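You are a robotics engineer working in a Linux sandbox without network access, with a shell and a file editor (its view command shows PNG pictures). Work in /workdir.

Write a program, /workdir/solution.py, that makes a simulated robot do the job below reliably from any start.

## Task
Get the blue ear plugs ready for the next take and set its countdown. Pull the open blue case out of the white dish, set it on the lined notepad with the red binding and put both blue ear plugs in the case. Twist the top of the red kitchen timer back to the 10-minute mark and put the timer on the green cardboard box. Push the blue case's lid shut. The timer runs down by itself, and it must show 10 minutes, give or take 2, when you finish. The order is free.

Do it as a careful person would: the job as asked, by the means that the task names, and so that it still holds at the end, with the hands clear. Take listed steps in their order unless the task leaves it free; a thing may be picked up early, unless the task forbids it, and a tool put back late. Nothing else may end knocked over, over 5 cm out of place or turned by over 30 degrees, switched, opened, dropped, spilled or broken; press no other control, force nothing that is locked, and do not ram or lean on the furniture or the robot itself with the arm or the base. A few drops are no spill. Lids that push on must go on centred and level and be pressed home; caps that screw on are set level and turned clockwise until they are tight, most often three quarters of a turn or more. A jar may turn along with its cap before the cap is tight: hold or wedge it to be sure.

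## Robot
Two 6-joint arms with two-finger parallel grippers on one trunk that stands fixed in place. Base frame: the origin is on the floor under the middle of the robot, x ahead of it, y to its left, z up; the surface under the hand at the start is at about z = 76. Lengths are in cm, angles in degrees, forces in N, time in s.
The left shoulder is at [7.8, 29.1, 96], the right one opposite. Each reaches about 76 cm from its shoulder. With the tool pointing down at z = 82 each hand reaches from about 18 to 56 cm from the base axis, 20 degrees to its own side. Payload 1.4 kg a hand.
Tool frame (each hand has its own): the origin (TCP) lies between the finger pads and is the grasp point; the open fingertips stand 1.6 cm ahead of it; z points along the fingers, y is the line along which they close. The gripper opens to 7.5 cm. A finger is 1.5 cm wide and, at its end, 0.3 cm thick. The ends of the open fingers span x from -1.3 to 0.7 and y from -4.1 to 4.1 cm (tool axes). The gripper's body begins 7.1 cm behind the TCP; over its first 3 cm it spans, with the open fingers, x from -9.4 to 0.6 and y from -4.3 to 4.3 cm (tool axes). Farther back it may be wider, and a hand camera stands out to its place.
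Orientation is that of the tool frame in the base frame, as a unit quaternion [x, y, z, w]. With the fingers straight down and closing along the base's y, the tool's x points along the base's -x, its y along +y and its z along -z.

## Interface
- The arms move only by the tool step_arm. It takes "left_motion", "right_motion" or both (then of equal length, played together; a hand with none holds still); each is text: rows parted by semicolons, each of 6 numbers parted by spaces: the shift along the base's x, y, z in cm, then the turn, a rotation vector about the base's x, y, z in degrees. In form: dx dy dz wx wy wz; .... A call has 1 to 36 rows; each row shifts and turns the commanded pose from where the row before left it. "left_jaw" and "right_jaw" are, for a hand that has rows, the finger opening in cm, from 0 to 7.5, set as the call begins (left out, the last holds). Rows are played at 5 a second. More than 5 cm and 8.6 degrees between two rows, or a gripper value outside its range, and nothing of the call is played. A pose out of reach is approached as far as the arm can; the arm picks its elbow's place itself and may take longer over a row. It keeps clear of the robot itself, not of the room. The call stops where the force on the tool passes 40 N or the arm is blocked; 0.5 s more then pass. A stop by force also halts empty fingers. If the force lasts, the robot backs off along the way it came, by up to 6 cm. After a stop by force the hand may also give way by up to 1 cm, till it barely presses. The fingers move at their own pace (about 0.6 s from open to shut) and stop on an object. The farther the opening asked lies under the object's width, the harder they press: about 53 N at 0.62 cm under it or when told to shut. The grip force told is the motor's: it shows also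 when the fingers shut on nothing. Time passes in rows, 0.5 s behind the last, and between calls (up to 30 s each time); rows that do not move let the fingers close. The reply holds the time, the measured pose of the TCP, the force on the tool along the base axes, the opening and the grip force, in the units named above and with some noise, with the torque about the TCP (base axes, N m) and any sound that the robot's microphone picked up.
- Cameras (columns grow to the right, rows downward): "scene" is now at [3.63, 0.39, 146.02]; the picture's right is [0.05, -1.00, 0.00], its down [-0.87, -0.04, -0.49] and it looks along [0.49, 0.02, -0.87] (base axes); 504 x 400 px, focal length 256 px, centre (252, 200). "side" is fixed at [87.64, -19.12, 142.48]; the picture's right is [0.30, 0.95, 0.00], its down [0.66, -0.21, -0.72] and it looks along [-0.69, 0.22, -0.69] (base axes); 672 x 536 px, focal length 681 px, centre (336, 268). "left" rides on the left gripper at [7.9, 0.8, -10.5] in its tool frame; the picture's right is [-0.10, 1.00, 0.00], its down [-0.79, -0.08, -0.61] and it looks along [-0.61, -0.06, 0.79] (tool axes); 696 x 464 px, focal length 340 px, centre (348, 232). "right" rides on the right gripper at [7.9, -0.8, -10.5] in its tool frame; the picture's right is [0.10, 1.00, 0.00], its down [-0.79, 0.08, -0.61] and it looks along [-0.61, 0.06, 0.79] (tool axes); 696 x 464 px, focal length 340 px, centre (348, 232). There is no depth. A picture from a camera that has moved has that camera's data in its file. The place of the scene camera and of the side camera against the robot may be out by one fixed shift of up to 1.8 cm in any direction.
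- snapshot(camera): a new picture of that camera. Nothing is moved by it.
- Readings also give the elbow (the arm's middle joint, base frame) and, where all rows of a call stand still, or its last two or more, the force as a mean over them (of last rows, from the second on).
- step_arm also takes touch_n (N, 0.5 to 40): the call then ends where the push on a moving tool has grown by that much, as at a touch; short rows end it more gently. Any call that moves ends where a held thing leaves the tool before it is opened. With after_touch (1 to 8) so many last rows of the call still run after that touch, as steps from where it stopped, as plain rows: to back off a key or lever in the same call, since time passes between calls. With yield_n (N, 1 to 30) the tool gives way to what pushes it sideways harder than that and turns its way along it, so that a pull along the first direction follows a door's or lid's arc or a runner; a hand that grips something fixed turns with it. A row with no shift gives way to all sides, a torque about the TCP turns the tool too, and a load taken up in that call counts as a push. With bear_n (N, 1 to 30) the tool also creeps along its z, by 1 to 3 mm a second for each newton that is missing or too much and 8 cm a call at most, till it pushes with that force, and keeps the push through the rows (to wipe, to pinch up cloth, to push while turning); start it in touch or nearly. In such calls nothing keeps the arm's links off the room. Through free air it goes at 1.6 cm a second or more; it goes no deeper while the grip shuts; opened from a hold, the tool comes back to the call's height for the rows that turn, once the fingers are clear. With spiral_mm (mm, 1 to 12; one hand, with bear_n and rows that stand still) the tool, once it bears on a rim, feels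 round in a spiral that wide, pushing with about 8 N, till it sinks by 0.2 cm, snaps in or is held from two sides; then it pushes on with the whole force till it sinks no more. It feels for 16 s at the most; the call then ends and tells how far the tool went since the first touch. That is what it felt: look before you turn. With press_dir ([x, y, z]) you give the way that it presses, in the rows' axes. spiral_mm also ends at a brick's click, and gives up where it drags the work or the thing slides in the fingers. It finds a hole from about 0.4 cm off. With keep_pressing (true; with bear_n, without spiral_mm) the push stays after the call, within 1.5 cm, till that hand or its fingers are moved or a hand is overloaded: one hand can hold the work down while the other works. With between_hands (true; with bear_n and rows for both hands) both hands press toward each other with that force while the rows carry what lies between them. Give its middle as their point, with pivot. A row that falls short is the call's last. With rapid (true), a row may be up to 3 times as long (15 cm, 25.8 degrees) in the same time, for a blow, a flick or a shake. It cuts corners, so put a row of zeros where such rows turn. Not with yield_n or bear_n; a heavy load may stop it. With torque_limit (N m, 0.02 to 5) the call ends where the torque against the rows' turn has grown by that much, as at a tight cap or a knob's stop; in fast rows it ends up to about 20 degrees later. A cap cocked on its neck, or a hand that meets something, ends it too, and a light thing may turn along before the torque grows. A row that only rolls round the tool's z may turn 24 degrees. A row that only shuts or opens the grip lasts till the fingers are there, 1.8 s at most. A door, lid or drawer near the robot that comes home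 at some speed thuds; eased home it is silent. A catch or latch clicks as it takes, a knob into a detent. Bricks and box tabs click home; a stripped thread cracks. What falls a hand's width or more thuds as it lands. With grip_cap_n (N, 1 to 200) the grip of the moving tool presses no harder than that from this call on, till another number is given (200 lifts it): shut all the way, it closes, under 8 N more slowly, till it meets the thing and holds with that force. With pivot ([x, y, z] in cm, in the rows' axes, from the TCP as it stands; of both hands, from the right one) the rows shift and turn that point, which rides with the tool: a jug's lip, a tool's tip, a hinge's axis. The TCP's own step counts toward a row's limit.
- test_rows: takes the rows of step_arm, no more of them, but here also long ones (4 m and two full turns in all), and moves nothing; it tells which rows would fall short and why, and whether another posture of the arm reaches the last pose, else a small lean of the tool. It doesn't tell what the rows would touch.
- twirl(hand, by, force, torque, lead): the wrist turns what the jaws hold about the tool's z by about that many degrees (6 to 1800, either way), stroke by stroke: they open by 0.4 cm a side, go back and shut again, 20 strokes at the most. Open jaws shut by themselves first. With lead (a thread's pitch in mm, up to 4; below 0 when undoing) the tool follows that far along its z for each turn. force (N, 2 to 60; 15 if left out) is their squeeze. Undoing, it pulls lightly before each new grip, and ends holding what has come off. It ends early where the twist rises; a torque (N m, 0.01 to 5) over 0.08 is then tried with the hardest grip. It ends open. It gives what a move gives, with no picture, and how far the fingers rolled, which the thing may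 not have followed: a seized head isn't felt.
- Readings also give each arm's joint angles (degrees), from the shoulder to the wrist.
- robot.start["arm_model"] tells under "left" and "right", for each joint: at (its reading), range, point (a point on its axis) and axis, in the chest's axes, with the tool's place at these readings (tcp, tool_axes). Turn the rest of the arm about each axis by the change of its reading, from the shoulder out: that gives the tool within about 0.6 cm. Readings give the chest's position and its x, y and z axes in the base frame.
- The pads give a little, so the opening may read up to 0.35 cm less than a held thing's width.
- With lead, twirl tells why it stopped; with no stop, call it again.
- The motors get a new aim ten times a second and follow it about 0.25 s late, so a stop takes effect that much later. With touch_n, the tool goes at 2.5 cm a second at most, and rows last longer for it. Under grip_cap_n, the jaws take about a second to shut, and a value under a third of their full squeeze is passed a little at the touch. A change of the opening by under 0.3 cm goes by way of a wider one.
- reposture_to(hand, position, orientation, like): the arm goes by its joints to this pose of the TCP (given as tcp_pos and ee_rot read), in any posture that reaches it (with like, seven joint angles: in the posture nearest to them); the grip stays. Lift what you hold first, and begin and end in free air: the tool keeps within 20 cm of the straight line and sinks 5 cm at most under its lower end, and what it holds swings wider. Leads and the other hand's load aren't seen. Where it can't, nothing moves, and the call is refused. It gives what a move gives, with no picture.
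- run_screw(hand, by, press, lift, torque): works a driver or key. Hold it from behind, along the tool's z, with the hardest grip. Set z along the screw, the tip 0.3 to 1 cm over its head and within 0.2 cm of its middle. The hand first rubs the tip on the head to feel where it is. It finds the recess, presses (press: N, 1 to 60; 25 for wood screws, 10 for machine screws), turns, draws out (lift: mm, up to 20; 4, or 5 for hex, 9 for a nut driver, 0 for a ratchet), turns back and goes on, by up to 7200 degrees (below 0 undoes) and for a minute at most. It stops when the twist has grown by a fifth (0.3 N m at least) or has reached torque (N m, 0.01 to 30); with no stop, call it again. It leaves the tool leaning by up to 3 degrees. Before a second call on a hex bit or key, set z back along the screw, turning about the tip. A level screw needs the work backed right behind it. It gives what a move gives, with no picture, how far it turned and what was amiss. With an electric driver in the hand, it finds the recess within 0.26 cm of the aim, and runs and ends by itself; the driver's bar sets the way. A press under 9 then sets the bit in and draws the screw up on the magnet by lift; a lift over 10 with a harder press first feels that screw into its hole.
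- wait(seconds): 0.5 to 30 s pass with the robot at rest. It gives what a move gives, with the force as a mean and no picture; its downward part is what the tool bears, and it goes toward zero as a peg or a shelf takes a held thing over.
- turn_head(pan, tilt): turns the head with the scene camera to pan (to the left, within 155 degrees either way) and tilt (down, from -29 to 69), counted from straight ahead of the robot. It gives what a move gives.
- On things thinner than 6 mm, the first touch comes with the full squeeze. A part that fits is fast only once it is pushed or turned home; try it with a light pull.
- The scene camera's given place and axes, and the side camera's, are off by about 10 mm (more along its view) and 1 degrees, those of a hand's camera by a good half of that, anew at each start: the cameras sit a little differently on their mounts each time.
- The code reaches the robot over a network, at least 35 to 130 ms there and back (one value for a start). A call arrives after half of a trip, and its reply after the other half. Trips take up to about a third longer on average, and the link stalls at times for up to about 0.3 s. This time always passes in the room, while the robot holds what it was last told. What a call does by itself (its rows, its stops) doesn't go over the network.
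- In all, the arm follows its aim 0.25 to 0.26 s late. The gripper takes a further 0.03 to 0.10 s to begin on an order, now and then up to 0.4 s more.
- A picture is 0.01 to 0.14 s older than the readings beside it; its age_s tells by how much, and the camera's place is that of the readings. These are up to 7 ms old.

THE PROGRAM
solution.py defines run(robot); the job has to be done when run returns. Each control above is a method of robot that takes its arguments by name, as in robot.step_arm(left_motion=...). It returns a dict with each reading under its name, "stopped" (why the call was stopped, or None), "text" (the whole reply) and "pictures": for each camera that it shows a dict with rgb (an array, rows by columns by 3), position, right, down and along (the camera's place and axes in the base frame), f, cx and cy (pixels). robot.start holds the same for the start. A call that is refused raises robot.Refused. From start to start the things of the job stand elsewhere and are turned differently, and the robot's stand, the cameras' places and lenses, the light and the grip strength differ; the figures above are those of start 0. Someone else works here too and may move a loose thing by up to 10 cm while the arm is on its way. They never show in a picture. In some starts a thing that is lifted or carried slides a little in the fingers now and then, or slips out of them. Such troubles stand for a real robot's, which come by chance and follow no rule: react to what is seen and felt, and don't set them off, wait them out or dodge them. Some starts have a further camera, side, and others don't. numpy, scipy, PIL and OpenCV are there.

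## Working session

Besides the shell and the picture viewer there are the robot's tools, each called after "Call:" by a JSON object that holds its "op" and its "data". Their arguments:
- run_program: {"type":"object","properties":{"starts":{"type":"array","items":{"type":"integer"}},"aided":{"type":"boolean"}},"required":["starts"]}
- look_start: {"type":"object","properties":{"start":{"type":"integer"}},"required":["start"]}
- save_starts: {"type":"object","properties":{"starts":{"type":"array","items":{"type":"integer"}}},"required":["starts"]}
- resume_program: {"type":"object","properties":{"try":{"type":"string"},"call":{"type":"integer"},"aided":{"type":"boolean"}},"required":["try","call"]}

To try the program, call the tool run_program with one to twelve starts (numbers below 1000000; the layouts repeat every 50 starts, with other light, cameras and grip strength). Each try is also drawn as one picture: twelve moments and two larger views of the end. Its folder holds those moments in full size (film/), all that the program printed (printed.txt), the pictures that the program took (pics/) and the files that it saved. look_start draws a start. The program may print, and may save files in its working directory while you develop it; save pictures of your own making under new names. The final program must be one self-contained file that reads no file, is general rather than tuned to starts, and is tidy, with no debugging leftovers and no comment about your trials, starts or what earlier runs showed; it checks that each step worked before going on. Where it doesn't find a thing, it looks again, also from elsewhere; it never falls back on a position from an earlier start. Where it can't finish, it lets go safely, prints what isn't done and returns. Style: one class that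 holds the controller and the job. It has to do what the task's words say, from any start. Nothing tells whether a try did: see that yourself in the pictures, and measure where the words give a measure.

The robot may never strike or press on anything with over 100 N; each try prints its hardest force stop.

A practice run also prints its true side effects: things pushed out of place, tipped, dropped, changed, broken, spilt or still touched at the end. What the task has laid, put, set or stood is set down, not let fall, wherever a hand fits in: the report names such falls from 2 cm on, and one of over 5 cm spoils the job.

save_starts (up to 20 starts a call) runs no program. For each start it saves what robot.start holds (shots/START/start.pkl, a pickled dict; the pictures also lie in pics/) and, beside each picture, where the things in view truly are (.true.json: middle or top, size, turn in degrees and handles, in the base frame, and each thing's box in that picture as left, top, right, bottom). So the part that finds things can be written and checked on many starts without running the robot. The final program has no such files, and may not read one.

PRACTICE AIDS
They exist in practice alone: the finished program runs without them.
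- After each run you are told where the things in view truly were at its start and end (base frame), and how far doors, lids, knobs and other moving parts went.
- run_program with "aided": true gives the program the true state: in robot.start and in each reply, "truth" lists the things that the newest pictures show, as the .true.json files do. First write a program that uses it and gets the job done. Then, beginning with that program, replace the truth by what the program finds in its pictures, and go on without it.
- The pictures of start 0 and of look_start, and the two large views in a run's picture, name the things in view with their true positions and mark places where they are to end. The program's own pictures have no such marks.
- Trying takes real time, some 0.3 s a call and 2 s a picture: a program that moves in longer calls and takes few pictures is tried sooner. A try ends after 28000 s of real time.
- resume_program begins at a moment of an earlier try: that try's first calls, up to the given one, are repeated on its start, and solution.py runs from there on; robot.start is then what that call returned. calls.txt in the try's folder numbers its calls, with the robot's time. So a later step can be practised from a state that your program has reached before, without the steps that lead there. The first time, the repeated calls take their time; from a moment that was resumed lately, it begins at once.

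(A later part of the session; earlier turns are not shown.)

```bash
cd /workdir; cat src/b_vis.py
```

```text
# ---------------------------------------------------------------- shapes
# A thing's pose is x, y, z, yaw and a bend: the case's lid angle or a plug's tilt.

CASE_BODY = [lathe([(1.86, 0.0), (CASE_RADIUS, 0.15), (CASE_RADIUS, CASE_HEIGHT)]),
             block([1.8, 2.33], [-0.62, 0.62], [1.42, 1.8])]
HINGE = np.array([2.08, 0.0, CASE_HEIGHT])
LID = [lathe([(1.89, 1.54), (1.89, 1.98), (1.79, LID_TOP)]), block([-1.9, -2.32], [-0.44, 0.44], [1.51, 1.86])]
PLUG = [lathe(profile, 14)[:, [2, 0, 1]] for profile in (
    [(0.13, 1.28), (0.32, 1.08), (0.45, 0.83), (0.49, 0.6)], [(0.24, 0.6), (0.47, 0.28), (0.59, -0.09)],
    [(0.27, -0.09), (0.29, -1.27)])]
PLUG_SPOTS = block(np.linspace(-1, 1, 9), [0], [0.56])
BINDING = block([-5.35, 5.35], [6.22, 7.45], [0.72])
SHEET = block([-5.25, 5.25], [-7.4, 6.22], [PAD_HEIGHT])
NOTEPAD = np.vstack([BINDING, SHEET, SHEET - UP])
BOX = block([-3.0, 3.0], [-4.5, 4.5], [0.0, BOX_HEIGHT])
PAGE_SPOTS = block(np.linspace(-4, 4, 5), [4.5, 3.0, 1.0], [PAD_HEIGHT])
BOX_SPOTS = block(np.linspace(-2.6, 2.6, 4), np.linspace(-4.1, 4.1, 6), [0.4, 2.2])
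DISH = lathe([(2.4, 0.0), (5.55, 2.25)])
TIMER_CAP = lathe([(TIMER_RADIUS, 5.21), (TIMER_RADIUS, 5.32), (2.82, 5.92), (2.03, TIMER_HEIGHT)])
TIMER_BODY = lathe([(TIMER_RADIUS, height) for height in (0.0, 2.0, 4.0, TIMER_HEIGHT)], 20)
TABLE_TOP = np.array([[0.0, 0.0, 1.0, -TABLE]])
DECK_FRONT, DECK_TOP = 16.7, 86.2
ROBOT_BODY = [solid(block([-15, DECK_FRONT], [-45, 45], [70, DECK_TOP]))] + [
    solid(lathe([(6.7, 80), (6.7, 100)], 12) + [6, y, 0]) for y in (30, -30)]


def case_parts(lid_angle):
    swing = turn([0, lid_angle, 0])
    return CASE_BODY + [(part - HINGE) @ swing.T + HINGE for part in LID]


def plug_parts(tilt):
    tip = turn([0, -tilt, 0])
    return [part @ tip.T + 0.56 * UP for part in PLUG]


def toppled(part, tilt):
    """A part of the timer when that has tipped over on its rim."""
    tip, middle = turn([0, -tilt, 0]), TIMER_HEIGHT / 2
    return [(part - middle * UP) @ tip.T + tip[2] @ [TIMER_RADIUS, 0, middle] * UP]


def kind(colour, parts, yaws=(0,), bends=(0.0,), bend_spread=0.01, bulk=None, fits=1, roundness=0.0):
    """A kind of thing: parts are those that show its colour, bulk is all that takes up room.

    It is fitted from so many of its best yaws and bends, and accepted only with an outline at least that round.
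    """
    return SimpleNamespace(colour=colour, parts=parts, bulk=bulk or parts, yaws=yaws, bends=bends,
                           bend_spread=bend_spread, fits=fits, roundness=roundness)


KINDS = {
    'box': kind('green', lambda _: [BOX], range(0, 180, 15)),
    'timer': kind('red', lambda _: [TIMER_CAP], bulk=lambda _: [TIMER_BODY]),
    'fallen timer': kind('red', lambda tilt: toppled(TIMER_CAP, tilt), range(0, 360, 45), (75.0,), 20.0,
                         bulk=lambda tilt: toppled(TIMER_BODY, tilt), fits=8, roundness=0.65),
    'dish': kind('white', lambda _: [DISH]),
    'case': kind('blue', case_parts, range(0, 360, 20), range(120, -1, -15), 8.0, fits=3),
    'notepad': kind('red', lambda _: [BINDING], range(0, 360, 15), bulk=lambda _: [NOTEPAD]),
    'plug': kind('blue', plug_parts, range(0, 360, 20), (-4.0,), 8.0, fits=3),
}


def placed(parts, pose):
    spin = turn(UP * pose[3])
    return [part @ spin.T + pose[:3] for part in parts]


def shape(name, pose):
    return placed(KINDS[name].parts(pose[4]), pose)


def bulk(name, pose):
    return placed(KINDS[name].bulk(pose[4]), pose)


def within(pose, spot):
    """A spot in the frame of a thing."""
    return (spot[:3] - pose[:3]) @ turn(UP * pose[3])


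def on_lid(case, angle, point):
    """Where a point of the shut lid is when the lid stands at this angle."""
    return placed([HINGE + turn([0, angle, 0]) @ (point - HINGE)], case)[0]


# ---------------------------------------------------------------- pictures

CONTRAST = {'blue': [-1, 0, 1], 'red': [1, -1, 0], 'green': [-1, 1, 0], 'white': [0, 0, 1]}


def open_picture(picture):
    """A picture with its camera and its colour masks."""
    rgb = cv2.GaussianBlur(picture['rgb'].astype(np.float32), (0, 0), 0.7)
    hue, saturation, value = np.moveaxis(cv2.cvtColor(rgb, cv2.COLOR_RGB2HSV), -1, 0)
    masks = {'blue': (hue > 195) & (hue < 250) & (saturation > 0.33) & (value * saturation > 14),
             'red': ((hue < 15) | (hue > 340)) & (saturation > 0.42) & (value > 35),
             'green': (hue > 115) & (hue < 180) & (saturation > 0.25) & (value > 18),
             'white': (saturation < 0.24) & (value > min(1.4 * np.median(value[:200]), 200))}
    axes = Rotation.from_matrix(np.array([picture['right'], picture['down'], picture['along']]).T)
    return SimpleNamespace(rgb=rgb, masks=masks, hidden=np.zeros(hue.shape, np.uint8), blobs={}, variants=[],
                           place=np.array(picture['position'], float), axes=axes.as_matrix(),
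                           focal=picture['f'], centre=np.array([picture['cx'], picture['cy']]) - 0.5)


def project(view, points):
    seen = (points - view.place) @ view.axes
    return view.focal * seen[..., :2] / np.maximum(seen[..., 2:], 0.5) + view.centre


def on_level(view, pixel, height):
    """Where the ray of a pixel meets this height."""
    ray = view.axes @ np.r_[(pixel - view.centre) / view.focal, 1.0]
    return view.place + ray * (height - view.place[2]) / min(ray[2], -1e-3)


def sample(image, pixels):
    return map_coordinates(image, [pixels[..., 1], pixels[..., 0]], output=float, order=1, mode='nearest')


def in_sight(view, pixels):
    """Which pixels lie in the picture and aren't covered by the robot."""
    inside = (pixels > 3).all(-1) & (pixels < np.array(view.hidden.shape[::-1]) - 4).all(-1)
    return inside & (sample(view.hidden, pixels) < 0.5)


def paint(view, image, parts):
    for part in parts:
        if ((part - view.place) @ view.axes[:, 2]).max() > 1:
            cv2.fillConvexPoly(image, cv2.convexHull(np.round(project(view, part)).astype(np.int32)), 1)
    return image


def deck_seen(view):
    """The strip of the robot's deck ahead of a camera that is over it. It ends where the brown of the wood begins."""
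    fronts = DECK_FRONT + np.arange(-2.0, 0.8, 0.1)
    across = view.place[1] + (view.place[2] - DECK_TOP) * np.linspace(-0.7, 0.7, 15)
    pixels = project(view, block(fronts, across, [DECK_TOP])).reshape(len(fronts), -1, 2)
    brown = sample(view.rgb @ np.float32([3, 0, -2]), pixels).mean(1)
    return block([view.place[0], fronts[np.diff(brown).argmax()] + 0.15], across[[0, -1]], [DECK_TOP])


def make_blob(edge, area, middle):
    return SimpleNamespace(area=area, middle=middle, length=len(edge), whole=edge, edge=edge[::len(edge) // 130 + 1])


def blobs(view, colour):
    """Patches of a colour, each with its area, its middle and the sharp points of its edge."""
    if colour not in view.blobs:
        mask = cv2.morphologyEx(view.masks[colour].astype(np.uint8), cv2.MORPH_CLOSE, np.ones((3, 3), np.uint8))
        contrast = view.rgb @ np.float32(CONTRAST[colour])
        steps = np.arange(-3.5, 3.6, 0.25)
        view.blobs[colour] = []
        for contour in cv2.findContours(mask, cv2.RETR_EXTERNAL, cv2.CHAIN_APPROX_NONE)[0]:
            moments = cv2.moments(contour)
            if moments['m00'] < 2:
                continue
            line = gaussian_filter1d(contour[:, 0].astype(float), 1.2, axis=0, mode='wrap')
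            outward = (np.roll(line, -1, 0) - np.roll(line, 1, 0))[:, ::-1] * [-1, 1]
            outward /= np.linalg.norm(outward, axis=1, keepdims=True) + 1e-9
            profile = sample(contrast, line[:, None] + outward[:, None] * steps[:, None])
            fall = -4 * gaussian_filter1d(profile, 2, axis=1, order=1, mode='nearest')
            offset = steps[fall.argmax(1)]
            edge = line + outward * offset[:, None]
            edge = edge[(abs(offset) < 3) & (fall.max(1) > 3) & in_sight(view, edge)]
            middle = np.array([moments['m10'], moments['m01']]) / moments['m00']
            view.blobs[colour].append(make_blob(edge, moments['m00'] + len(line) / 2, middle))
    return view.blobs[colour]


def outside(pixels, corners):
    """Signed distance of points from the convex hull of some corners."""
    hull = corners[cv2.convexHull(corners.astype(np.float32), returnPoints=False)[:, 0]]
    normals = (np.concatenate([hull[1:], hull[:1]]) - hull)[:, ::-1] * [1, -1]
    normals /= np.hypot(*normals.T)[:, None] + 1e-12
    return (pixels @ normals.T - (normals * hull).sum(1)).max(1)


def off_outline(view, pixels, parts):
    return np.min([outside(pixels, project(view, part)) for part in parts], axis=0)


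def silhouette(view, parts):
    """Area, middle and girth of the hull of a shape in the picture."""
    hull = cv2.convexHull(project(view, np.vstack(parts)).astype(np.float32))
    moments = cv2.moments(hull)
    area = max(moments['m00'], 1e-6)
    return area, np.array([moments['m10'], moments['m01']]) / area, cv2.arcLength(hull, True)


def fit_blob(view, name, blob, level, known=None):
    """The pose in which a thing that stands at this level explains a blob best, or None."""
    model = KINDS[name]
    bend = model.bends[0] if known is None else known[4]
    middle = np.vstack(model.parts(bend)).mean(0)
    spot = on_level(view, blob.middle, level + middle[2])
    guesses = [np.r_[spot - turn(UP * yaw) @ middle, yaw, bend] for yaw in model.yaws]
    if not (5 < spot[0] < 85 and abs(spot[1]) < 55):
        guesses = []
    if name == 'notepad':
        guesses = [pose for pose in guesses if colour_share(view, 'white', PAGE_SPOTS, pose) > 0.5]
    tracked = known is not None and off_outline(view, blob.middle[None], shape(name, known))[0] < 15
    if tracked:
        guesses += [np.r_[known[:4], other] for other in model.bends if abs(other - bend) > 8] + [known]
    if blob.length < 7 or not guesses or not 0.15 < blob.area / silhouette(view, shape(name, guesses[-1]))[0] < 1.7:
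        return None

    def misfit(pose):
        return off_outline(view, blob.edge, shape(name, pose))

    guesses.sort(key=lambda pose: np.mean(abs(misfit(pose))))
    guesses = guesses[:model.fits] + [known] * int(tracked and model.fits > 1)
    seen = (guesses[0][:3] - view.place) @ view.axes
    slack = np.linalg.norm([0.25] + [(place + axes @ seen - guesses[0][:3])[2] for place, axes in view.variants])
    information = np.diag(np.array([5, 5, slack, 60, model.bend_spread]) ** -2.0)
    fits = [robust_fit(misfit, pose, np.r_[pose[:2], level, pose[3:]], information, (6, 4, 2.5, 1.5, 1, 1),
                       20 / len(blob.edge))[0] for pose in guesses]
    pose = min(fits, key=lambda fit: np.mean(np.minimum(abs(misfit(fit)), 3)) + abs(fit[4] - bend) / 600)
    if name == 'notepad':
        flipped = np.r_[placed([BINDING.mean(0) * [2, 2, 0]], pose)[0], pose[3] + 180, pose[4]]
        pose = max(pose, flipped, key=lambda side: page_contrast(view, side))
        if page_contrast(view, pose) < 0.45:
            return None
    area, _, girth = silhouette(view, shape(name, pose))
    share = np.mean(abs(misfit(pose)) < 1.2 + girth / 400)
    fit = SimpleNamespace(name=name, pose=pose, blob=blob, cover=share * blob.length / girth, moved=False)
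    fit.share = share  #DEV
    likely = abs(pose[2] - level) < 1 + 3 * slack and 4 * np.pi * area > model.roundness * girth ** 2
    return fit if likely and share > 0.62 and fit.cover > 0.35 else None


def colour_share(view, colour, spots, pose):
    """The share of some spots of a thing, as far as they are in sight, that show a colour."""
    pixels = project(view, placed([spots], pose)[0])
    pixels = pixels[in_sight(view, pixels)]
    return sample(view.masks[colour], pixels).mean() if len(pixels) > 3 else 0.0


def page_contrast(view, pose):
    """The share of the page's long edges along which it is brighter than the table beside it."""
    inner, outer = (project(view, placed([block([-x, x], np.linspace(-5, 5.5, 8), [PAD_HEIGHT])], pose)[0])
                    for x in (4.2, 6.6))
    brighter = sample(view.rgb[..., 0], inner) > 1.2 * sample(view.rgb[..., 0], outer)
    seen = in_sight(view, inner) & in_sight(view, outer)
    return (brighter & seen).sum() / (seen.sum() + 2)


def paper_edge(view, pose):
    """Points of white edges that lie near the outline of the notepad's page."""
    edge = np.vstack([np.zeros((0, 2))] + [blob.edge for blob in blobs(view, 'white') if blob.area > 200])
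    sheet = placed([SHEET], pose)
    return edge[abs(off_outline(view, edge, sheet)) < 2 + silhouette(view, sheet)[2] / 70]


def without_bays(blob):
    """A blob without the hollow parts of its edge, which it may owe to a thing in front of it."""
    return make_blob(blob.whole[outside(blob.whole, blob.whole) > -1 - blob.length / 300], blob.area, blob.middle)


def sighting(view, name, level, known=None):
    """The best fit of a thing in a picture, or None. Where it was, it is also found if its blob is split or merged."""
    patches = blobs(view, KINDS[name].colour)
    fits = [fit_blob(view, name, blob, level, known) for blob in patches]
    if name == 'box' and not any(fits):
        fits = [fit_blob(view, name, without_bays(blob), level, known) for blob in patches if blob.length > 30]
    if patches and known is not None and not any(fits):
        parts, edge = shape(name, known), np.vstack([blob.whole for blob in patches])
        area, middle, girth = silhouette(view, parts)
        near = edge[abs(off_outline(view, edge, parts)) < girth / 35]
        if len(near) > 100:
            fit = fit_blob(view, name, make_blob(near, area, middle), level, known)
            return fit if fit and fit.cover > 0.5 else None
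    return max(filter(None, fits), key=lambda fit: fit.cover, default=None)


def timer_any_way(view):
    """The timer standing on the table or on the box, or fallen over, whichever fits a picture best; or None."""
    ways = [('timer', TABLE), ('timer', TABLE + BOX_HEIGHT), ('fallen timer', TABLE)]
    fits = [fit_blob(view, name, blob, level) for blob in blobs(view, 'red') for name, level in ways]
    return max(filter(None, fits), key=lambda fit: fit.cover + 0.12 * (fit.name == 'timer'), default=None)


def blue_specks(view):
    """Places on the table that show as small blue dots, the clearest first."""
    blue = view.rgb @ np.float32(CONTRAST['blue']) / (view.rgb.mean(2) + 20)
    peak = cv2.morphologyEx(cv2.GaussianBlur(blue, (0, 0), 0.8), cv2.MORPH_TOPHAT, np.ones((9, 9), np.uint8))
    tops = (peak == cv2.dilate(peak, np.ones((11, 11), np.uint8))) & (peak > 0.26) & (blue > 0.12) & (view.hidden == 0)
    spots = [on_level(view, pixel[::-1], TABLE + 0.6) for pixel in np.argwhere(tops)[np.argsort(-peak[tops])]]
    return [spot - 0.6 * UP for spot in spots if 15 < spot[0] < 65 and abs(spot[1]) < 42]


def edge_directions(image, faint):
    """The direction of the slope at each pixel, with and without its sign; it counts less where it is faint."""
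    slope = np.dot(np.dstack(np.gradient(image)), [1, 1j])
    strength, angle = abs(slope) / (abs(slope) + faint), np.angle(slope)
    return strength * np.array([np.cos(angle), np.sin(angle), np.cos(2 * angle), np.sin(2 * angle)])


def plugs_in_case(view, case):
    """Where plugs lie in the open case, in its own frame. Blue on blue, they show only by their edges."""
    steps = np.arange(-60, 61) / 20
    grid = block(steps, steps, [0.68])
    radius = np.hypot(*np.meshgrid(steps, steps))
    pixels = project(view, placed([grid], case)[0])
    inside = (radius < 2) & (off_outline(view, pixels, placed(CASE_BODY, case)) < -3).reshape(radius.shape)
    red, blue = (sample(view.rgb[..., channel], pixels).reshape(radius.shape) for channel in (0, 2))
    edges = inside * edge_directions(np.log(red + 0.1 * np.median(blue[radius < 1]) + 1), 0.15)
    yaws, shadows, patterns, found = range(0, 360, 9), [], [], []
    for yaw in yaws:
        shadow = np.zeros((65, 65), np.uint8)
        for part in shape('plug', np.array([0, 0, 0, yaw, 0])):
            cv2.fillConvexPoly(shadow, cv2.convexHull(np.int32(part[:, 1::-1] * 320 + 512)), 255, cv2.LINE_AA, 4)
        pattern = edge_directions(cv2.GaussianBlur(shadow / 255, (0, 0), 0.6), 10)
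        patterns.append(pattern / np.hypot(*pattern[:2]).sum())
        shadows.append(cv2.dilate(shadow, np.ones((7, 7), np.uint8)))
    for _ in range(2):
        match = (radius < 1.25) * [sum(map(cv2.filter2D, edges, [-1] * 4, pattern)) for pattern in patterns]
        best, row, column = np.unravel_index(match.argmax(), match.shape)
        view.match = getattr(view, 'match', []) + [round(match.max(), 2)]  #DEV
        if match.max() > 0.33:
            found.append(np.array([steps[row], steps[column], 0.0, yaws[best]]))
            edges[:, row - 32:row + 33, column - 32:column + 33] *= shadows[best] < 128
    return found


def locate_camera(view, gap):
    """Where a hand camera truly sits in the tool frame, from the outline of the open fingers."""
    corners = np.array([[0.615, 1.97, -4.2], [0.593, 0.746, -1.22], [0.506, 0.306, TIP],
                        [0.506, 0.035, TIP], [-0.845, 0.035, TIP], [-3.65, 0.035, -2.5]]) + [0, gap / 2, 0]
    stretches = [(a + (b - a) * k, b - a) for a, b, count in zip(corners, corners[1:], (16, 10, 2, 6, 20))
                 for k in (np.arange(count) + 0.5) / count * 0.8 + 0.1]
    points, along = np.array(stretches).transpose(1, 0, 2)
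    points, along = np.vstack([points, points * [1, -1, 1]]), np.vstack([along, along * [-1, 1, -1]])
    outward = (project(view, points + 0.01 * along) - project(view, points))[:, ::-1] * [-1, 1]
    outward /= np.linalg.norm(outward, axis=1, keepdims=True)
    seen = (points - view.place) @ view.axes

    def pixels(shift, spin=np.eye(3)):
        moved = (seen - shift) @ spin
        return view.focal * moved[..., :2] / moved[..., 2:] + view.centre

    grey = view.rgb[..., :2].mean(2)
    slope = np.dstack(np.gradient(cv2.GaussianBlur(np.log(np.minimum(grey, 130) + 10), (0, 0), 2.5))[::-1])
    shifts = block(np.arange(-1.6, 1.61, 0.1), np.arange(-1.6, 1.61, 0.1), np.arange(-3.6, 3.61, 0.3))
    spots = np.clip(np.round(pixels(shifts[:, None])).astype(int), 0, np.array(grey.shape[::-1]) - 1)
    scores = np.clip((slope[spots[..., 1], spots[..., 0]] * outward).sum(2), -0.06, 0.06).mean(1)
    mount = np.r_[shifts[scores.argmax()], 0, 0, 0]
    for reach in (6, 3, 2):
        steps = np.arange(-reach, reach + 0.01, 0.125)
        guess = pixels(mount[:3], turn(mount[3:]))
        profile = sample(grey, guess[:, None] + outward[:, None] * steps[:, None])
        rise = 8 * gaussian_filter1d(profile, 5, axis=1, order=1, mode='nearest')
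        edge = guess + outward * steps[rise.argmax(1)][:, None]
        mount = robust_fit(lambda m: ((pixels(m[:3], turn(m[3:])) - edge) * outward).sum(1), mount, np.zeros(6),
                           np.diag([0.1] * 3 + [5.0] * 3), (2, 1, 0.5, 0.5), rise.max(1) > 1.5)[0]
    return view.place + view.axes @ mount[:3], view.axes @ turn(mount[3:])


# ---------------------------------------------------------------- the timer's scale

STROKES = ['16 36 45 41 30 10 01 05 16', '05 26 20 00 40', '05 16 36 45 44 01 00 40',
           '05 16 36 45 44 23 42 41 30 10 01', '30 36 02 42', '46 06 03 14 34 43 41 30 10 01']
SCALE_YAWS, SCALE_HEIGHTS = np.arange(0, 360, 0.5), np.arange(3.82, 5.16, 0.025)


def printed_scale():
    """The ink of the dial's band, unrolled: a tick for each minute and a number for each ten."""
    ink = np.zeros((4 * len(SCALE_HEIGHTS), 4 * len(SCALE_YAWS)), np.float32)

    def stroke(points, width):
        pixels = (np.array(points) - [-30, SCALE_HEIGHTS[0]]) * [8, 160] + 1.5
        cv2.polylines(ink, [np.round(pixels).astype(np.int32)], False, 1.0, width)

    for minute in range(-5, 56):
        stroke([(6 * minute, 3.7), (6 * minute, 4.3 if minute % 5 else 4.45)], 4 if minute % 5 else 6)
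    for minute in range(0, 60, 10):
        for place, digit in enumerate(str(minute)):
            left = 6 * minute + 7.6 * (place - len(str(minute)) / 2) + 1.2
            stroke([(left + 1.3 * int(x), 4.6 + 0.075 * int(y)) for x, y in STROKES[int(digit)].split()], 10)
    ink = cv2.resize(ink, None, fx=0.25, fy=0.25, interpolation=cv2.INTER_AREA)
    return cv2.GaussianBlur(np.roll(ink, -60, axis=1), (0, 0), 1.7)


def read_dial(view, pose):
    """The yaw of the index mark, the minutes that it is past a number, and how well each of the six fits."""
    outward = np.array([heading(yaw) for yaw in SCALE_YAWS])
    sight = (view.place - pose[:3] - TIMER_RADIUS * outward) * [1, 1, 0]
    facing = (sight * outward).sum(1) / np.linalg.norm(sight, axis=1)

    def unrolled(heights):
        pixels = project(view, pose[:3] + (TIMER_RADIUS + 0.02) * outward + heights[:, None, None] * UP)
        return sample(view.rgb[..., 0], pixels), sample(view.rgb[..., 1], pixels), in_sight(view, pixels).all(0)

    red, green, seen = unrolled(np.linspace(2.7, 3.3, 7))
    redness = np.median((red - green) / (red + 20), axis=0)
    ridge = gaussian_filter1d(redness, 2, mode='wrap') - np.maximum(np.roll(redness, 14), np.roll(redness, -14))
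    ridge *= seen & (facing > 0.15)
    reading = SimpleNamespace(mark=SCALE_YAWS[ridge.argmax()] if ridge.max() > 0.13 else None, past=None)
    if reading.mark is None or facing[ridge.argmax()] < 0.45:
        return reading

    band, _, seen = unrolled(SCALE_HEIGHTS)
    weight = np.clip(2 * facing - 0.5, 0, 1) * seen
    paper = cv2.blur(cv2.morphologyEx(band, cv2.MORPH_CLOSE, np.ones((1, 37), np.uint8)), (9, 1))
    dark, ink = 1 - band / (paper + 1), printed_scale()
    wavy_dark = (dark - (dark @ weight)[:, None] / weight.sum()) * weight
    wavy_ink = ink - ink.mean(1, keepdims=True)
    match = np.fft.irfft(np.fft.rfft(wavy_dark) * np.fft.rfft(wavy_ink).conj()).sum(0)
    match /= np.sqrt((wavy_dark ** 2).sum() * (wavy_ink ** 2).sum() * weight.mean())
    reading.q = match.max()  #DEV
    if match.max() < 0.5:
        return reading

    reading.past = (reading.mark - SCALE_YAWS[match.argmax()]) / 6 % 10
    reading.tens = np.zeros(6)
    for ahead in (-1, 0, 1, 2):
        column = int(round(2 * (reading.mark - 6 * reading.past + 60 * ahead))) % len(SCALE_YAWS)
        patch = np.roll(dark, 20 - column, axis=1)[26:, :41].astype(np.float32)
        for tens in range(6):
            number = np.roll(ink, 16 - 120 * (tens + ahead), axis=1)[30:51, :33]
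            likeness = cv2.matchTemplate(patch, number, cv2.TM_CCOEFF_NORMED).max()
            reading.tens[tens] += weight[column] * max(likeness, 0) ** 2
    return reading
```

```bash
cd /workdir; cat src/c_ctl.py
```

```text
# ---------------------------------------------------------------- the controller and the job

PARKED = np.array([-33.0, -10.0, 105.0, 69.0, 90.0, -65.0])
DRAWN_IN = np.array([24.0, -14.0, 112.0, 66.0, 90.0, 12.0])
SURVEYING = np.array([29.0, 6.0, 95.0, 60.0, 97.0, 20.0])
FRICTION = np.array([0.15, 0.66, 0.28, 0.2, 0.16, 0.25])
STIFFNESS = np.array([115.0, 115.0, 115.0, 30.0, 20.0, 20.0])
CREEP = np.array([0.15, 0.13, 0.25, 0.3, 0.15, 0.12])
SCENE_SPREAD = np.array([1.2, 1.2, 1.8, 0.8, 0.8, 0.8])
# Where the left hand searches from (x, y, yaw, lean); the right one mirrors it.
LOOKOUTS = [(24, 16, -30, 0), (24, 22, 25, 0), (38, 14, -15, 10), (24, 16, -85, 0)]
PLUG_JAW, SHIFTING_JAW, RELEASE_JAW, CASE_JAW = 2.6, 4.0, 1.3, 5.4
RELEASE_HEIGHT = 1.8
TIMER_WIDTHS, TIMER_WEIGHT = (5.6, 6.6), 1.4
CARRY_HEIGHT = BOX_HEIGHT + 1.9
MOST_TRIES = 9


class EarPlugJob:
    """Drives the robot through the job. A step that can't be finished raises RuntimeError."""

    def __init__(self, robot):
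        self.robot = robot
        self.reply = robot.start
        self.troubles = (RuntimeError, ValueError, robot.Refused)
        self.tries = Counter()
        self.arms = {hand: self.describe_arm(hand) for hand in HANDS}
        spreads = dict(left=ARM_SPREAD, right=ARM_SPREAD, scene=SCENE_SPREAD, **{name: np.ones(6) for name in KINDS})
        ends = np.cumsum([len(spread) for spread in spreads.values()])
        self.slots = {name: np.arange(end - len(spreads[name]), end) for name, end in zip(spreads, ends)}
        self.state = np.zeros(ends[-1])
        self.doubt = np.diag(np.concatenate(list(spreads.values())) ** 2)
        self.levels = {name: TABLE for name in KINDS} | {'case': TABLE + DISH_FLOOR}
        self.known = set()
        self.fresh = set()
        self.load = None
        self.loose_plugs = []
        self.packed_plugs = []
        self.plugs_laid = self.plugs_in = 0
        self.latched = False
        self.ringing_time = self.mark = None
        self.dial_read = False
        self.timer_stands = True

    def describe_arm(self, hand):
        model = self.reply['arm_model'][hand]
        chest = np.array(self.reply['chest position'])
        at, ranges, points, axes = (np.array(model[key], float)[JOINTS] for key in ('at', 'range', 'point', 'axis'))
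        arm = SimpleNamespace(at=at, ranges=ranges, points=points + chest, tcp=model['tcp'] + chest,
                              axes=axes / np.linalg.norm(axes, axis=1, keepdims=True),
                              tool=Rotation.from_matrix(np.transpose(model['tool_axes'])).as_matrix())
        arm.joints = arm.aim = self.joints(hand, arm)
        arm.sag, arm.jaw, arm.barred = np.zeros(6), None, []
        return arm

    # ------------------------------------------------------------ moving

    def reading(self, hand):
        return np.array(self.reply[hand + '_tcp_pos']), Rotation.from_quat(self.reply[hand + '_ee_rot']).as_matrix()

    def joints(self, hand, arm):
        """The joint angles, made finer by the reading of the tool's pose."""
        return inverse(arm, *self.reading(hand), np.array(self.reply[hand + '_joint angles'])[JOINTS])

    def gap(self, hand):
        return self.reply[hand + '_finger_gap']

    def errors(self, hand):
        return self.state[self.slots[hand]]

    def tool(self, hand):
        """Where the tool truly is: its place and its axes."""
        return forward(self.arms[hand], self.arms[hand].joints, self.errors(hand))[:2]

    def posture(self, hand, place, axes):
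        """Joint angles that truly bring the tool to a pose, or None if it is out of reach."""
        joints = inverse(self.arms[hand], place, axes, errors=self.errors(hand))
        return None if joints is None or leeway(self.arms[hand], wrap(joints)) < 0 else wrap(joints)

    def take(self, reply):
        """Keep a reply's readings. The play of a joint that has moved is no longer known."""
        self.reply = reply
        for hand, arm in self.arms.items():
            before, arm.joints = arm.joints, self.joints(hand, arm)
            kept = np.ones(len(self.state))
            play = self.slots[hand][-6:]
            kept[play] = np.exp(-np.sqrt(abs(arm.joints - before) / 40))
            self.state *= kept
            self.doubt *= np.outer(kept, kept)
            self.doubt[play, play] += (1 - kept[play] ** 2) * PLAY ** 2

    def drive(self, routes, jaw=None, pace=4.5, rest=0, **options):
        """Lead the hands through lists of joint angles in one call; True if they went all the way."""
        paths = {}
        for hand, route in routes.items():
            arm = self.arms[hand]
            path = [arm.aim]
            for joints in route:
                poses = [forward(arm, between)[:2] for between in np.linspace(path[-1], joints, 9)]
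                rows = max(max(np.linalg.norm(b[0] - a[0]) / pace, np.linalg.norm(turn_between(a[1], b[1])) / 8)
                           for a, b in zip(poses, poses[1:]))
                path.extend(np.linspace(path[-1], joints, int(8 * rows) + 2)[1:])
            paths[hand] = path
        length = max(max(map(len, paths.values())) + rest, 2)
        paths = {hand: path + path[-1:] * (length - len(path)) for hand, path in paths.items()}
        return all(self.play({hand: path[first:first + 37] for hand, path in paths.items()}, jaw, options)
                   for first in range(0, length - 1, 36))

    def play(self, paths, jaw, options):
        call = dict(options)
        for hand, path in paths.items():
            poses = [forward(self.arms[hand], joints)[:2] for joints in path]
            rows = [np.r_[b[0] - a[0], turn_between(a[1], b[1])] for a, b in zip(poses, poses[1:])]
            call[hand + '_motion'] = '; '.join(' '.join(f'{value:.4f}' for value in row) for row in rows)
            if jaw not in (None, self.arms[hand].jaw):
                call[hand + '_jaw'] = self.arms[hand].jaw = float(jaw)
                call.setdefault('grip_cap_n', 200)
        self.take(self.robot.step_arm(**call))
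        whole = not self.reply['stopped'] and 'out of reach' not in self.reply['text']
        for hand, path in paths.items():
            self.arms[hand].aim = path[-1] if whole else self.aim_after_stop(hand, path)
        return whole

    def aim_after_stop(self, hand, path):
        arm = self.arms[hand]
        line = np.vstack([np.linspace(a, b, 12) for a, b in zip(path, path[1:])])
        place, axes = self.reading(hand)
        poses = [forward(arm, joints)[:2] for joints in line]
        misses = [np.hypot(np.linalg.norm(p - place), np.linalg.norm(turn_between(a, axes)) / 8) for p, a in poses]
        return line[np.argmin(misses)] if min(misses) < 1.0 else arm.joints

    def route(self, hand, poses):
        route = [self.posture(hand, *pose) for pose in poses]
        if any(joints is None for joints in route):
            raise self.blocked(hand, poses[-1], 'it cannot reach that far')
        return route

    def blocked(self, hand, pose, reason):
        """Keep later plans away from a pose that the hand did not get to."""
        self.arms[hand].barred.append(pose)
        return RuntimeError(f'the {hand} hand did not get there: {reason}')

    def go(self, hand, *poses, push=0.0, **options):
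        """Move the tool through poses, aiming past them by what friction, sag and a push downward hold back."""
        arm, route = self.arms[hand], self.route(hand, poses)
        route[-1] += arm.sag + FRICTION * np.tanh((route[-1] - ([arm.joints] + route)[-2]) / CREEP)
        for joints in route:
            place, _, points, directions = forward(arm, joints)
            joints -= push * np.cross(directions, place - points)[:, 2] / STIFFNESS
        if not self.drive({hand: np.clip(route, *(arm.ranges + [0.5, -0.5]).T)}, **options):
            raise self.blocked(hand, self.tool(hand), self.reply['stopped'] or 'it fell short')

    def withdraw(self, hand, height):
        """Draw the fingers back from a thing, as far as the arm can."""
        poses = [hover(self.tool(hand), share * height) for share in (0.25, 0.5, 0.75, 1.0)]
        self.go(hand, *[pose for pose in poses if self.posture(hand, *pose) is not None] or poses, pace=2)

    def settle(self, hand, pose, tolerance=0.12, tries=4):
        """Close in on a nearby pose."""
        arm, (place, axes) = self.arms[hand], pose
        for _ in range(tries):
            self.go(hand, (place, axes), pace=1.0)
            now, now_axes = self.tool(hand)
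            say('      settle', now - place)  #DEV
            if np.linalg.norm(now - place) > 1.0:
                raise self.blocked(hand, pose, 'something is in its way')
            arm.sag = np.clip(arm.sag + 0.2 * (self.posture(hand, place, axes) - arm.joints), -0.6, 0.6)
            if (abs(now - place) < tolerance).all():
                break
            axes = turn(0.3 * turn_between(now_axes, axes)) @ now_axes

    def grip(self, hand, jaw, force=200):
        """Work the fingers, with the arm aimed at where it is so that it doesn't creep on; gives their gap."""
        self.drive({hand: [self.arms[hand].joints + self.arms[hand].sag]})
        self.drive({hand: []}, jaw, grip_cap_n=force)
        return self.gap(hand)

    # ------------------------------------------------------------ seeing

    def pose(self, name):
        return self.state[self.slots[name][:5]]

    def calibrate_camera(self, hand):
        """Find how a hand's camera sits against its fingers, which have to be open."""
        view = open_picture(self.robot.snapshot(camera=hand)['pictures'][hand])
        place, axes = self.reading(hand)
        view.place, view.axes = (view.place - place) @ axes, axes.T @ view.axes
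        self.arms[hand].mount = locate_camera(view, self.gap(hand))

    def camera_pose(self, view, errors):
        if view.camera == 'scene':
            return view.told[0] + errors[:3], turn(errors[3:]) @ view.told[1]
        arm = self.arms[view.camera]
        place, axes = forward(arm, view.joints, errors)[:2]
        return place + axes @ arm.mount[0], axes @ arm.mount[1]

    def put_camera(self, view):
        """Give a picture its camera's most likely pose, and the variants of it that span the doubt."""
        slot = self.slots[view.camera]
        steps = np.linalg.cholesky(self.doubt[np.ix_(slot, slot)]).T
        view.variants = [self.camera_pose(view, self.state[slot] + step) for step in steps]
        view.place, view.axes = self.camera_pose(view, self.state[slot])

    def picture(self, camera):
        """A new picture, with the camera where it truly is and the robot with its load masked out."""
        view = open_picture(self.robot.snapshot(camera=camera)['pictures'][camera])
        view.camera, view.told = camera, (view.place, view.axes)
        view.joints = self.arms[camera].joints if camera in HANDS else None
        self.put_camera(view)
        ball = lathe([(2.5, -4.0), (4.6, 0.0), (2.5, 4.0)], 8)
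        for hand, arm in self.arms.items():
            place, axes, points, _ = forward(arm, arm.joints, self.errors(hand))
            parts = gripper_parts(self.gap(hand))
            if hand != camera:
                paint(view, view.hidden, [np.vstack([ball + a, ball + b]) for a, b in zip(points, points[1:])
                                          if min((np.array([a, b]) - view.place) @ view.axes[:, 2]) > 5])
                parts.append(block([0, 10], [-2.5, 2.5], [-9.5, -13.5]))
            if self.load and self.load.hand == hand:
                parts += self.load.parts
            paint(view, view.hidden, [part @ axes.T + place for part in parts])
        if camera in HANDS and view.place[0] < DECK_FRONT:
            paint(view, view.hidden, [deck_seen(view)])
        view.hidden = cv2.dilate(view.hidden, np.ones((7, 7), np.uint8))
        return view

    def look(self, camera, needed=None):
        """Take a picture and learn from it. Where several things seem to have moved, it is the camera that is out."""
        view, slot = self.picture(camera), self.slots[camera]
        absent = 'timer' if 'fallen timer' in self.known else 'fallen timer'
        names = [name for name in KINDS if name not in ('plug', absent, self.load and self.load.name)]
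        before = self.state.copy(), self.doubt.copy(), self.known.copy()
        if self.study(view, names) > 1:
            self.state, self.doubt, self.known = before
            self.doubt[slot, slot] += (ARM_SPREAD if camera in HANDS else SCENE_SPREAD) ** 2 / 2
            self.put_camera(view)
            self.study(view, sorted(names, key=lambda name: name in view.found and not view.found[name].moved))
        self.fresh.update(view.found)
        self.note_plugs(view)
        if needed and needed not in view.found:
            raise RuntimeError(f'the {needed} is not to be seen where it was')
        return view

    def study(self, view, names):
        """Find things in a picture; gives how many have moved.

        A poor fit far from where a thing has just been seen is passed over, and a far view of the case is too vague
        to learn from.
        """
        view.found = {}
        for name in names:
            fit = sighting(view, name, self.levels[name], self.pose(name) if name in self.known else None)
            if fit and (fit.cover > 0.6 or name not in self.fresh or apart(fit.pose, self.pose(name)) < 12):
                view.found[name] = fit
                if name != 'case' or fit.blob.length > 130:
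                    self.learn(view, fit)
                elif name not in self.known or apart(fit.pose, self.pose(name)) > 3:
                    self.renew(name, fit.pose, 0.3)
        return sum(fit.moved for fit in view.found.values())

    def note_plugs(self, view):
        """Add the loose plugs in a picture to those seen before. The scene camera only hints at where they lie."""
        def loose(pixel):
            return 'case' not in self.known or off_outline(view, pixel[None], shape('case', self.pose('case')))[0] > 2

        view.plugs, hints = [], []
        if view.camera == 'scene':
            hints = [np.r_[spot, 0, 0] for spot in blue_specks(view) if loose(project(view, spot))]
        else:
            fits = [fit_blob(view, 'plug', blob, self.ground(on_level(view, blob.middle, TABLE + 1)))
                    for blob in blobs(view, 'blue') if loose(blob.middle)]
            view.plugs = [fit.pose for fit in fits if fit and fit.pose[0] < 68]
        others, self.loose_plugs = self.loose_plugs + hints, list(view.plugs)
        for other in others:
            if all(apart(other, plug) > 2.5 for plug in self.loose_plugs):
                self.loose_plugs.append(other)

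    def ground(self, spot):
        """The height of what lies under a spot."""
        for name, half, height in (('box', (3, 4.5), BOX_HEIGHT), ('notepad', (5.3, 7.4), PAD_HEIGHT),
                                   ('dish', (3.5, 3.5), DISH_FLOOR)):
            if name in self.known and (abs(within(self.pose(name), spot)[:2]) < half).all():
                return TABLE + height
        return TABLE

    def renew(self, name, pose, height_spread=0.05):
        """Forget where a thing was and start again from this pose."""
        slot = self.slots[name]
        self.state[slot] = np.r_[pose[:2], self.levels[name], pose[3:], 0.0]
        self.doubt[slot, :] = self.doubt[:, slot] = 0.0
        self.doubt[slot, slot] = np.array([5, 5, height_spread, 60, 3 * KINDS[name].bend_spread, 0.4]) ** 2
        self.known.add(name)

    def learn(self, view, fit):
        """Kalman update from one outline. A thing that is too far from where it was has been moved."""
        slot = self.slots[fit.name]
        both = np.r_[self.slots[view.camera], slot]
        paper = paper_edge(view, fit.pose) if fit.name == 'notepad' else np.zeros((0, 2))

        def misfit(values):
            view.place, view.axes = self.camera_pose(view, values[:-6])
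            errors = off_outline(view, fit.blob.edge, shape(fit.name, values[-6:-1])) - values[-1]
            return np.r_[errors, off_outline(view, paper, placed([SHEET], values[-6:-1]))] if len(paper) else errors

        if fit.name not in self.known:
            self.renew(fit.name, fit.pose)
        self.state[slot[5]] = self.doubt[slot[5], :] = self.doubt[:, slot[5]] = 0.0
        self.doubt[slot, slot] += np.array([0.02, 0.02, 0.0, 0.3, KINDS[fit.name].bend_spread / 4, 0.4]) ** 2
        for _ in range(2):
            mean, information = self.state[both], np.linalg.inv(self.doubt[np.ix_(both, both)])
            first = np.r_[mean[:-6], fit.pose, 0.0]
            first[-3] = mean[-3] + wrap(first[-3] - mean[-3], 180 if fit.name == 'box' else 360)
            weight = min(fit.blob.length / 6, 15 if len(paper) == 0 else 25) / (len(fit.blob.edge) + len(paper))
            values, total = robust_fit(misfit, first, mean, information, (2, 1, 0.7, 0.7), weight)
            surprise = ((values - mean) @ information @ (values - mean) +
                        weight * np.log((0.5 + misfit(values) ** 2) / (0.5 + misfit(first) ** 2)).sum())
            fit.surprise = surprise; self.trace(view, fit)  #DEV
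            if surprise < 25:
                break
            fit.moved = True
            self.renew(fit.name, fit.pose, 0.5)
        gain = self.doubt[:, both] @ information
        self.state += gain @ (values - mean)
        self.doubt += gain @ (np.linalg.inv(total) - self.doubt[np.ix_(both, both)]) @ gain.T
        self.put_camera(view)
```

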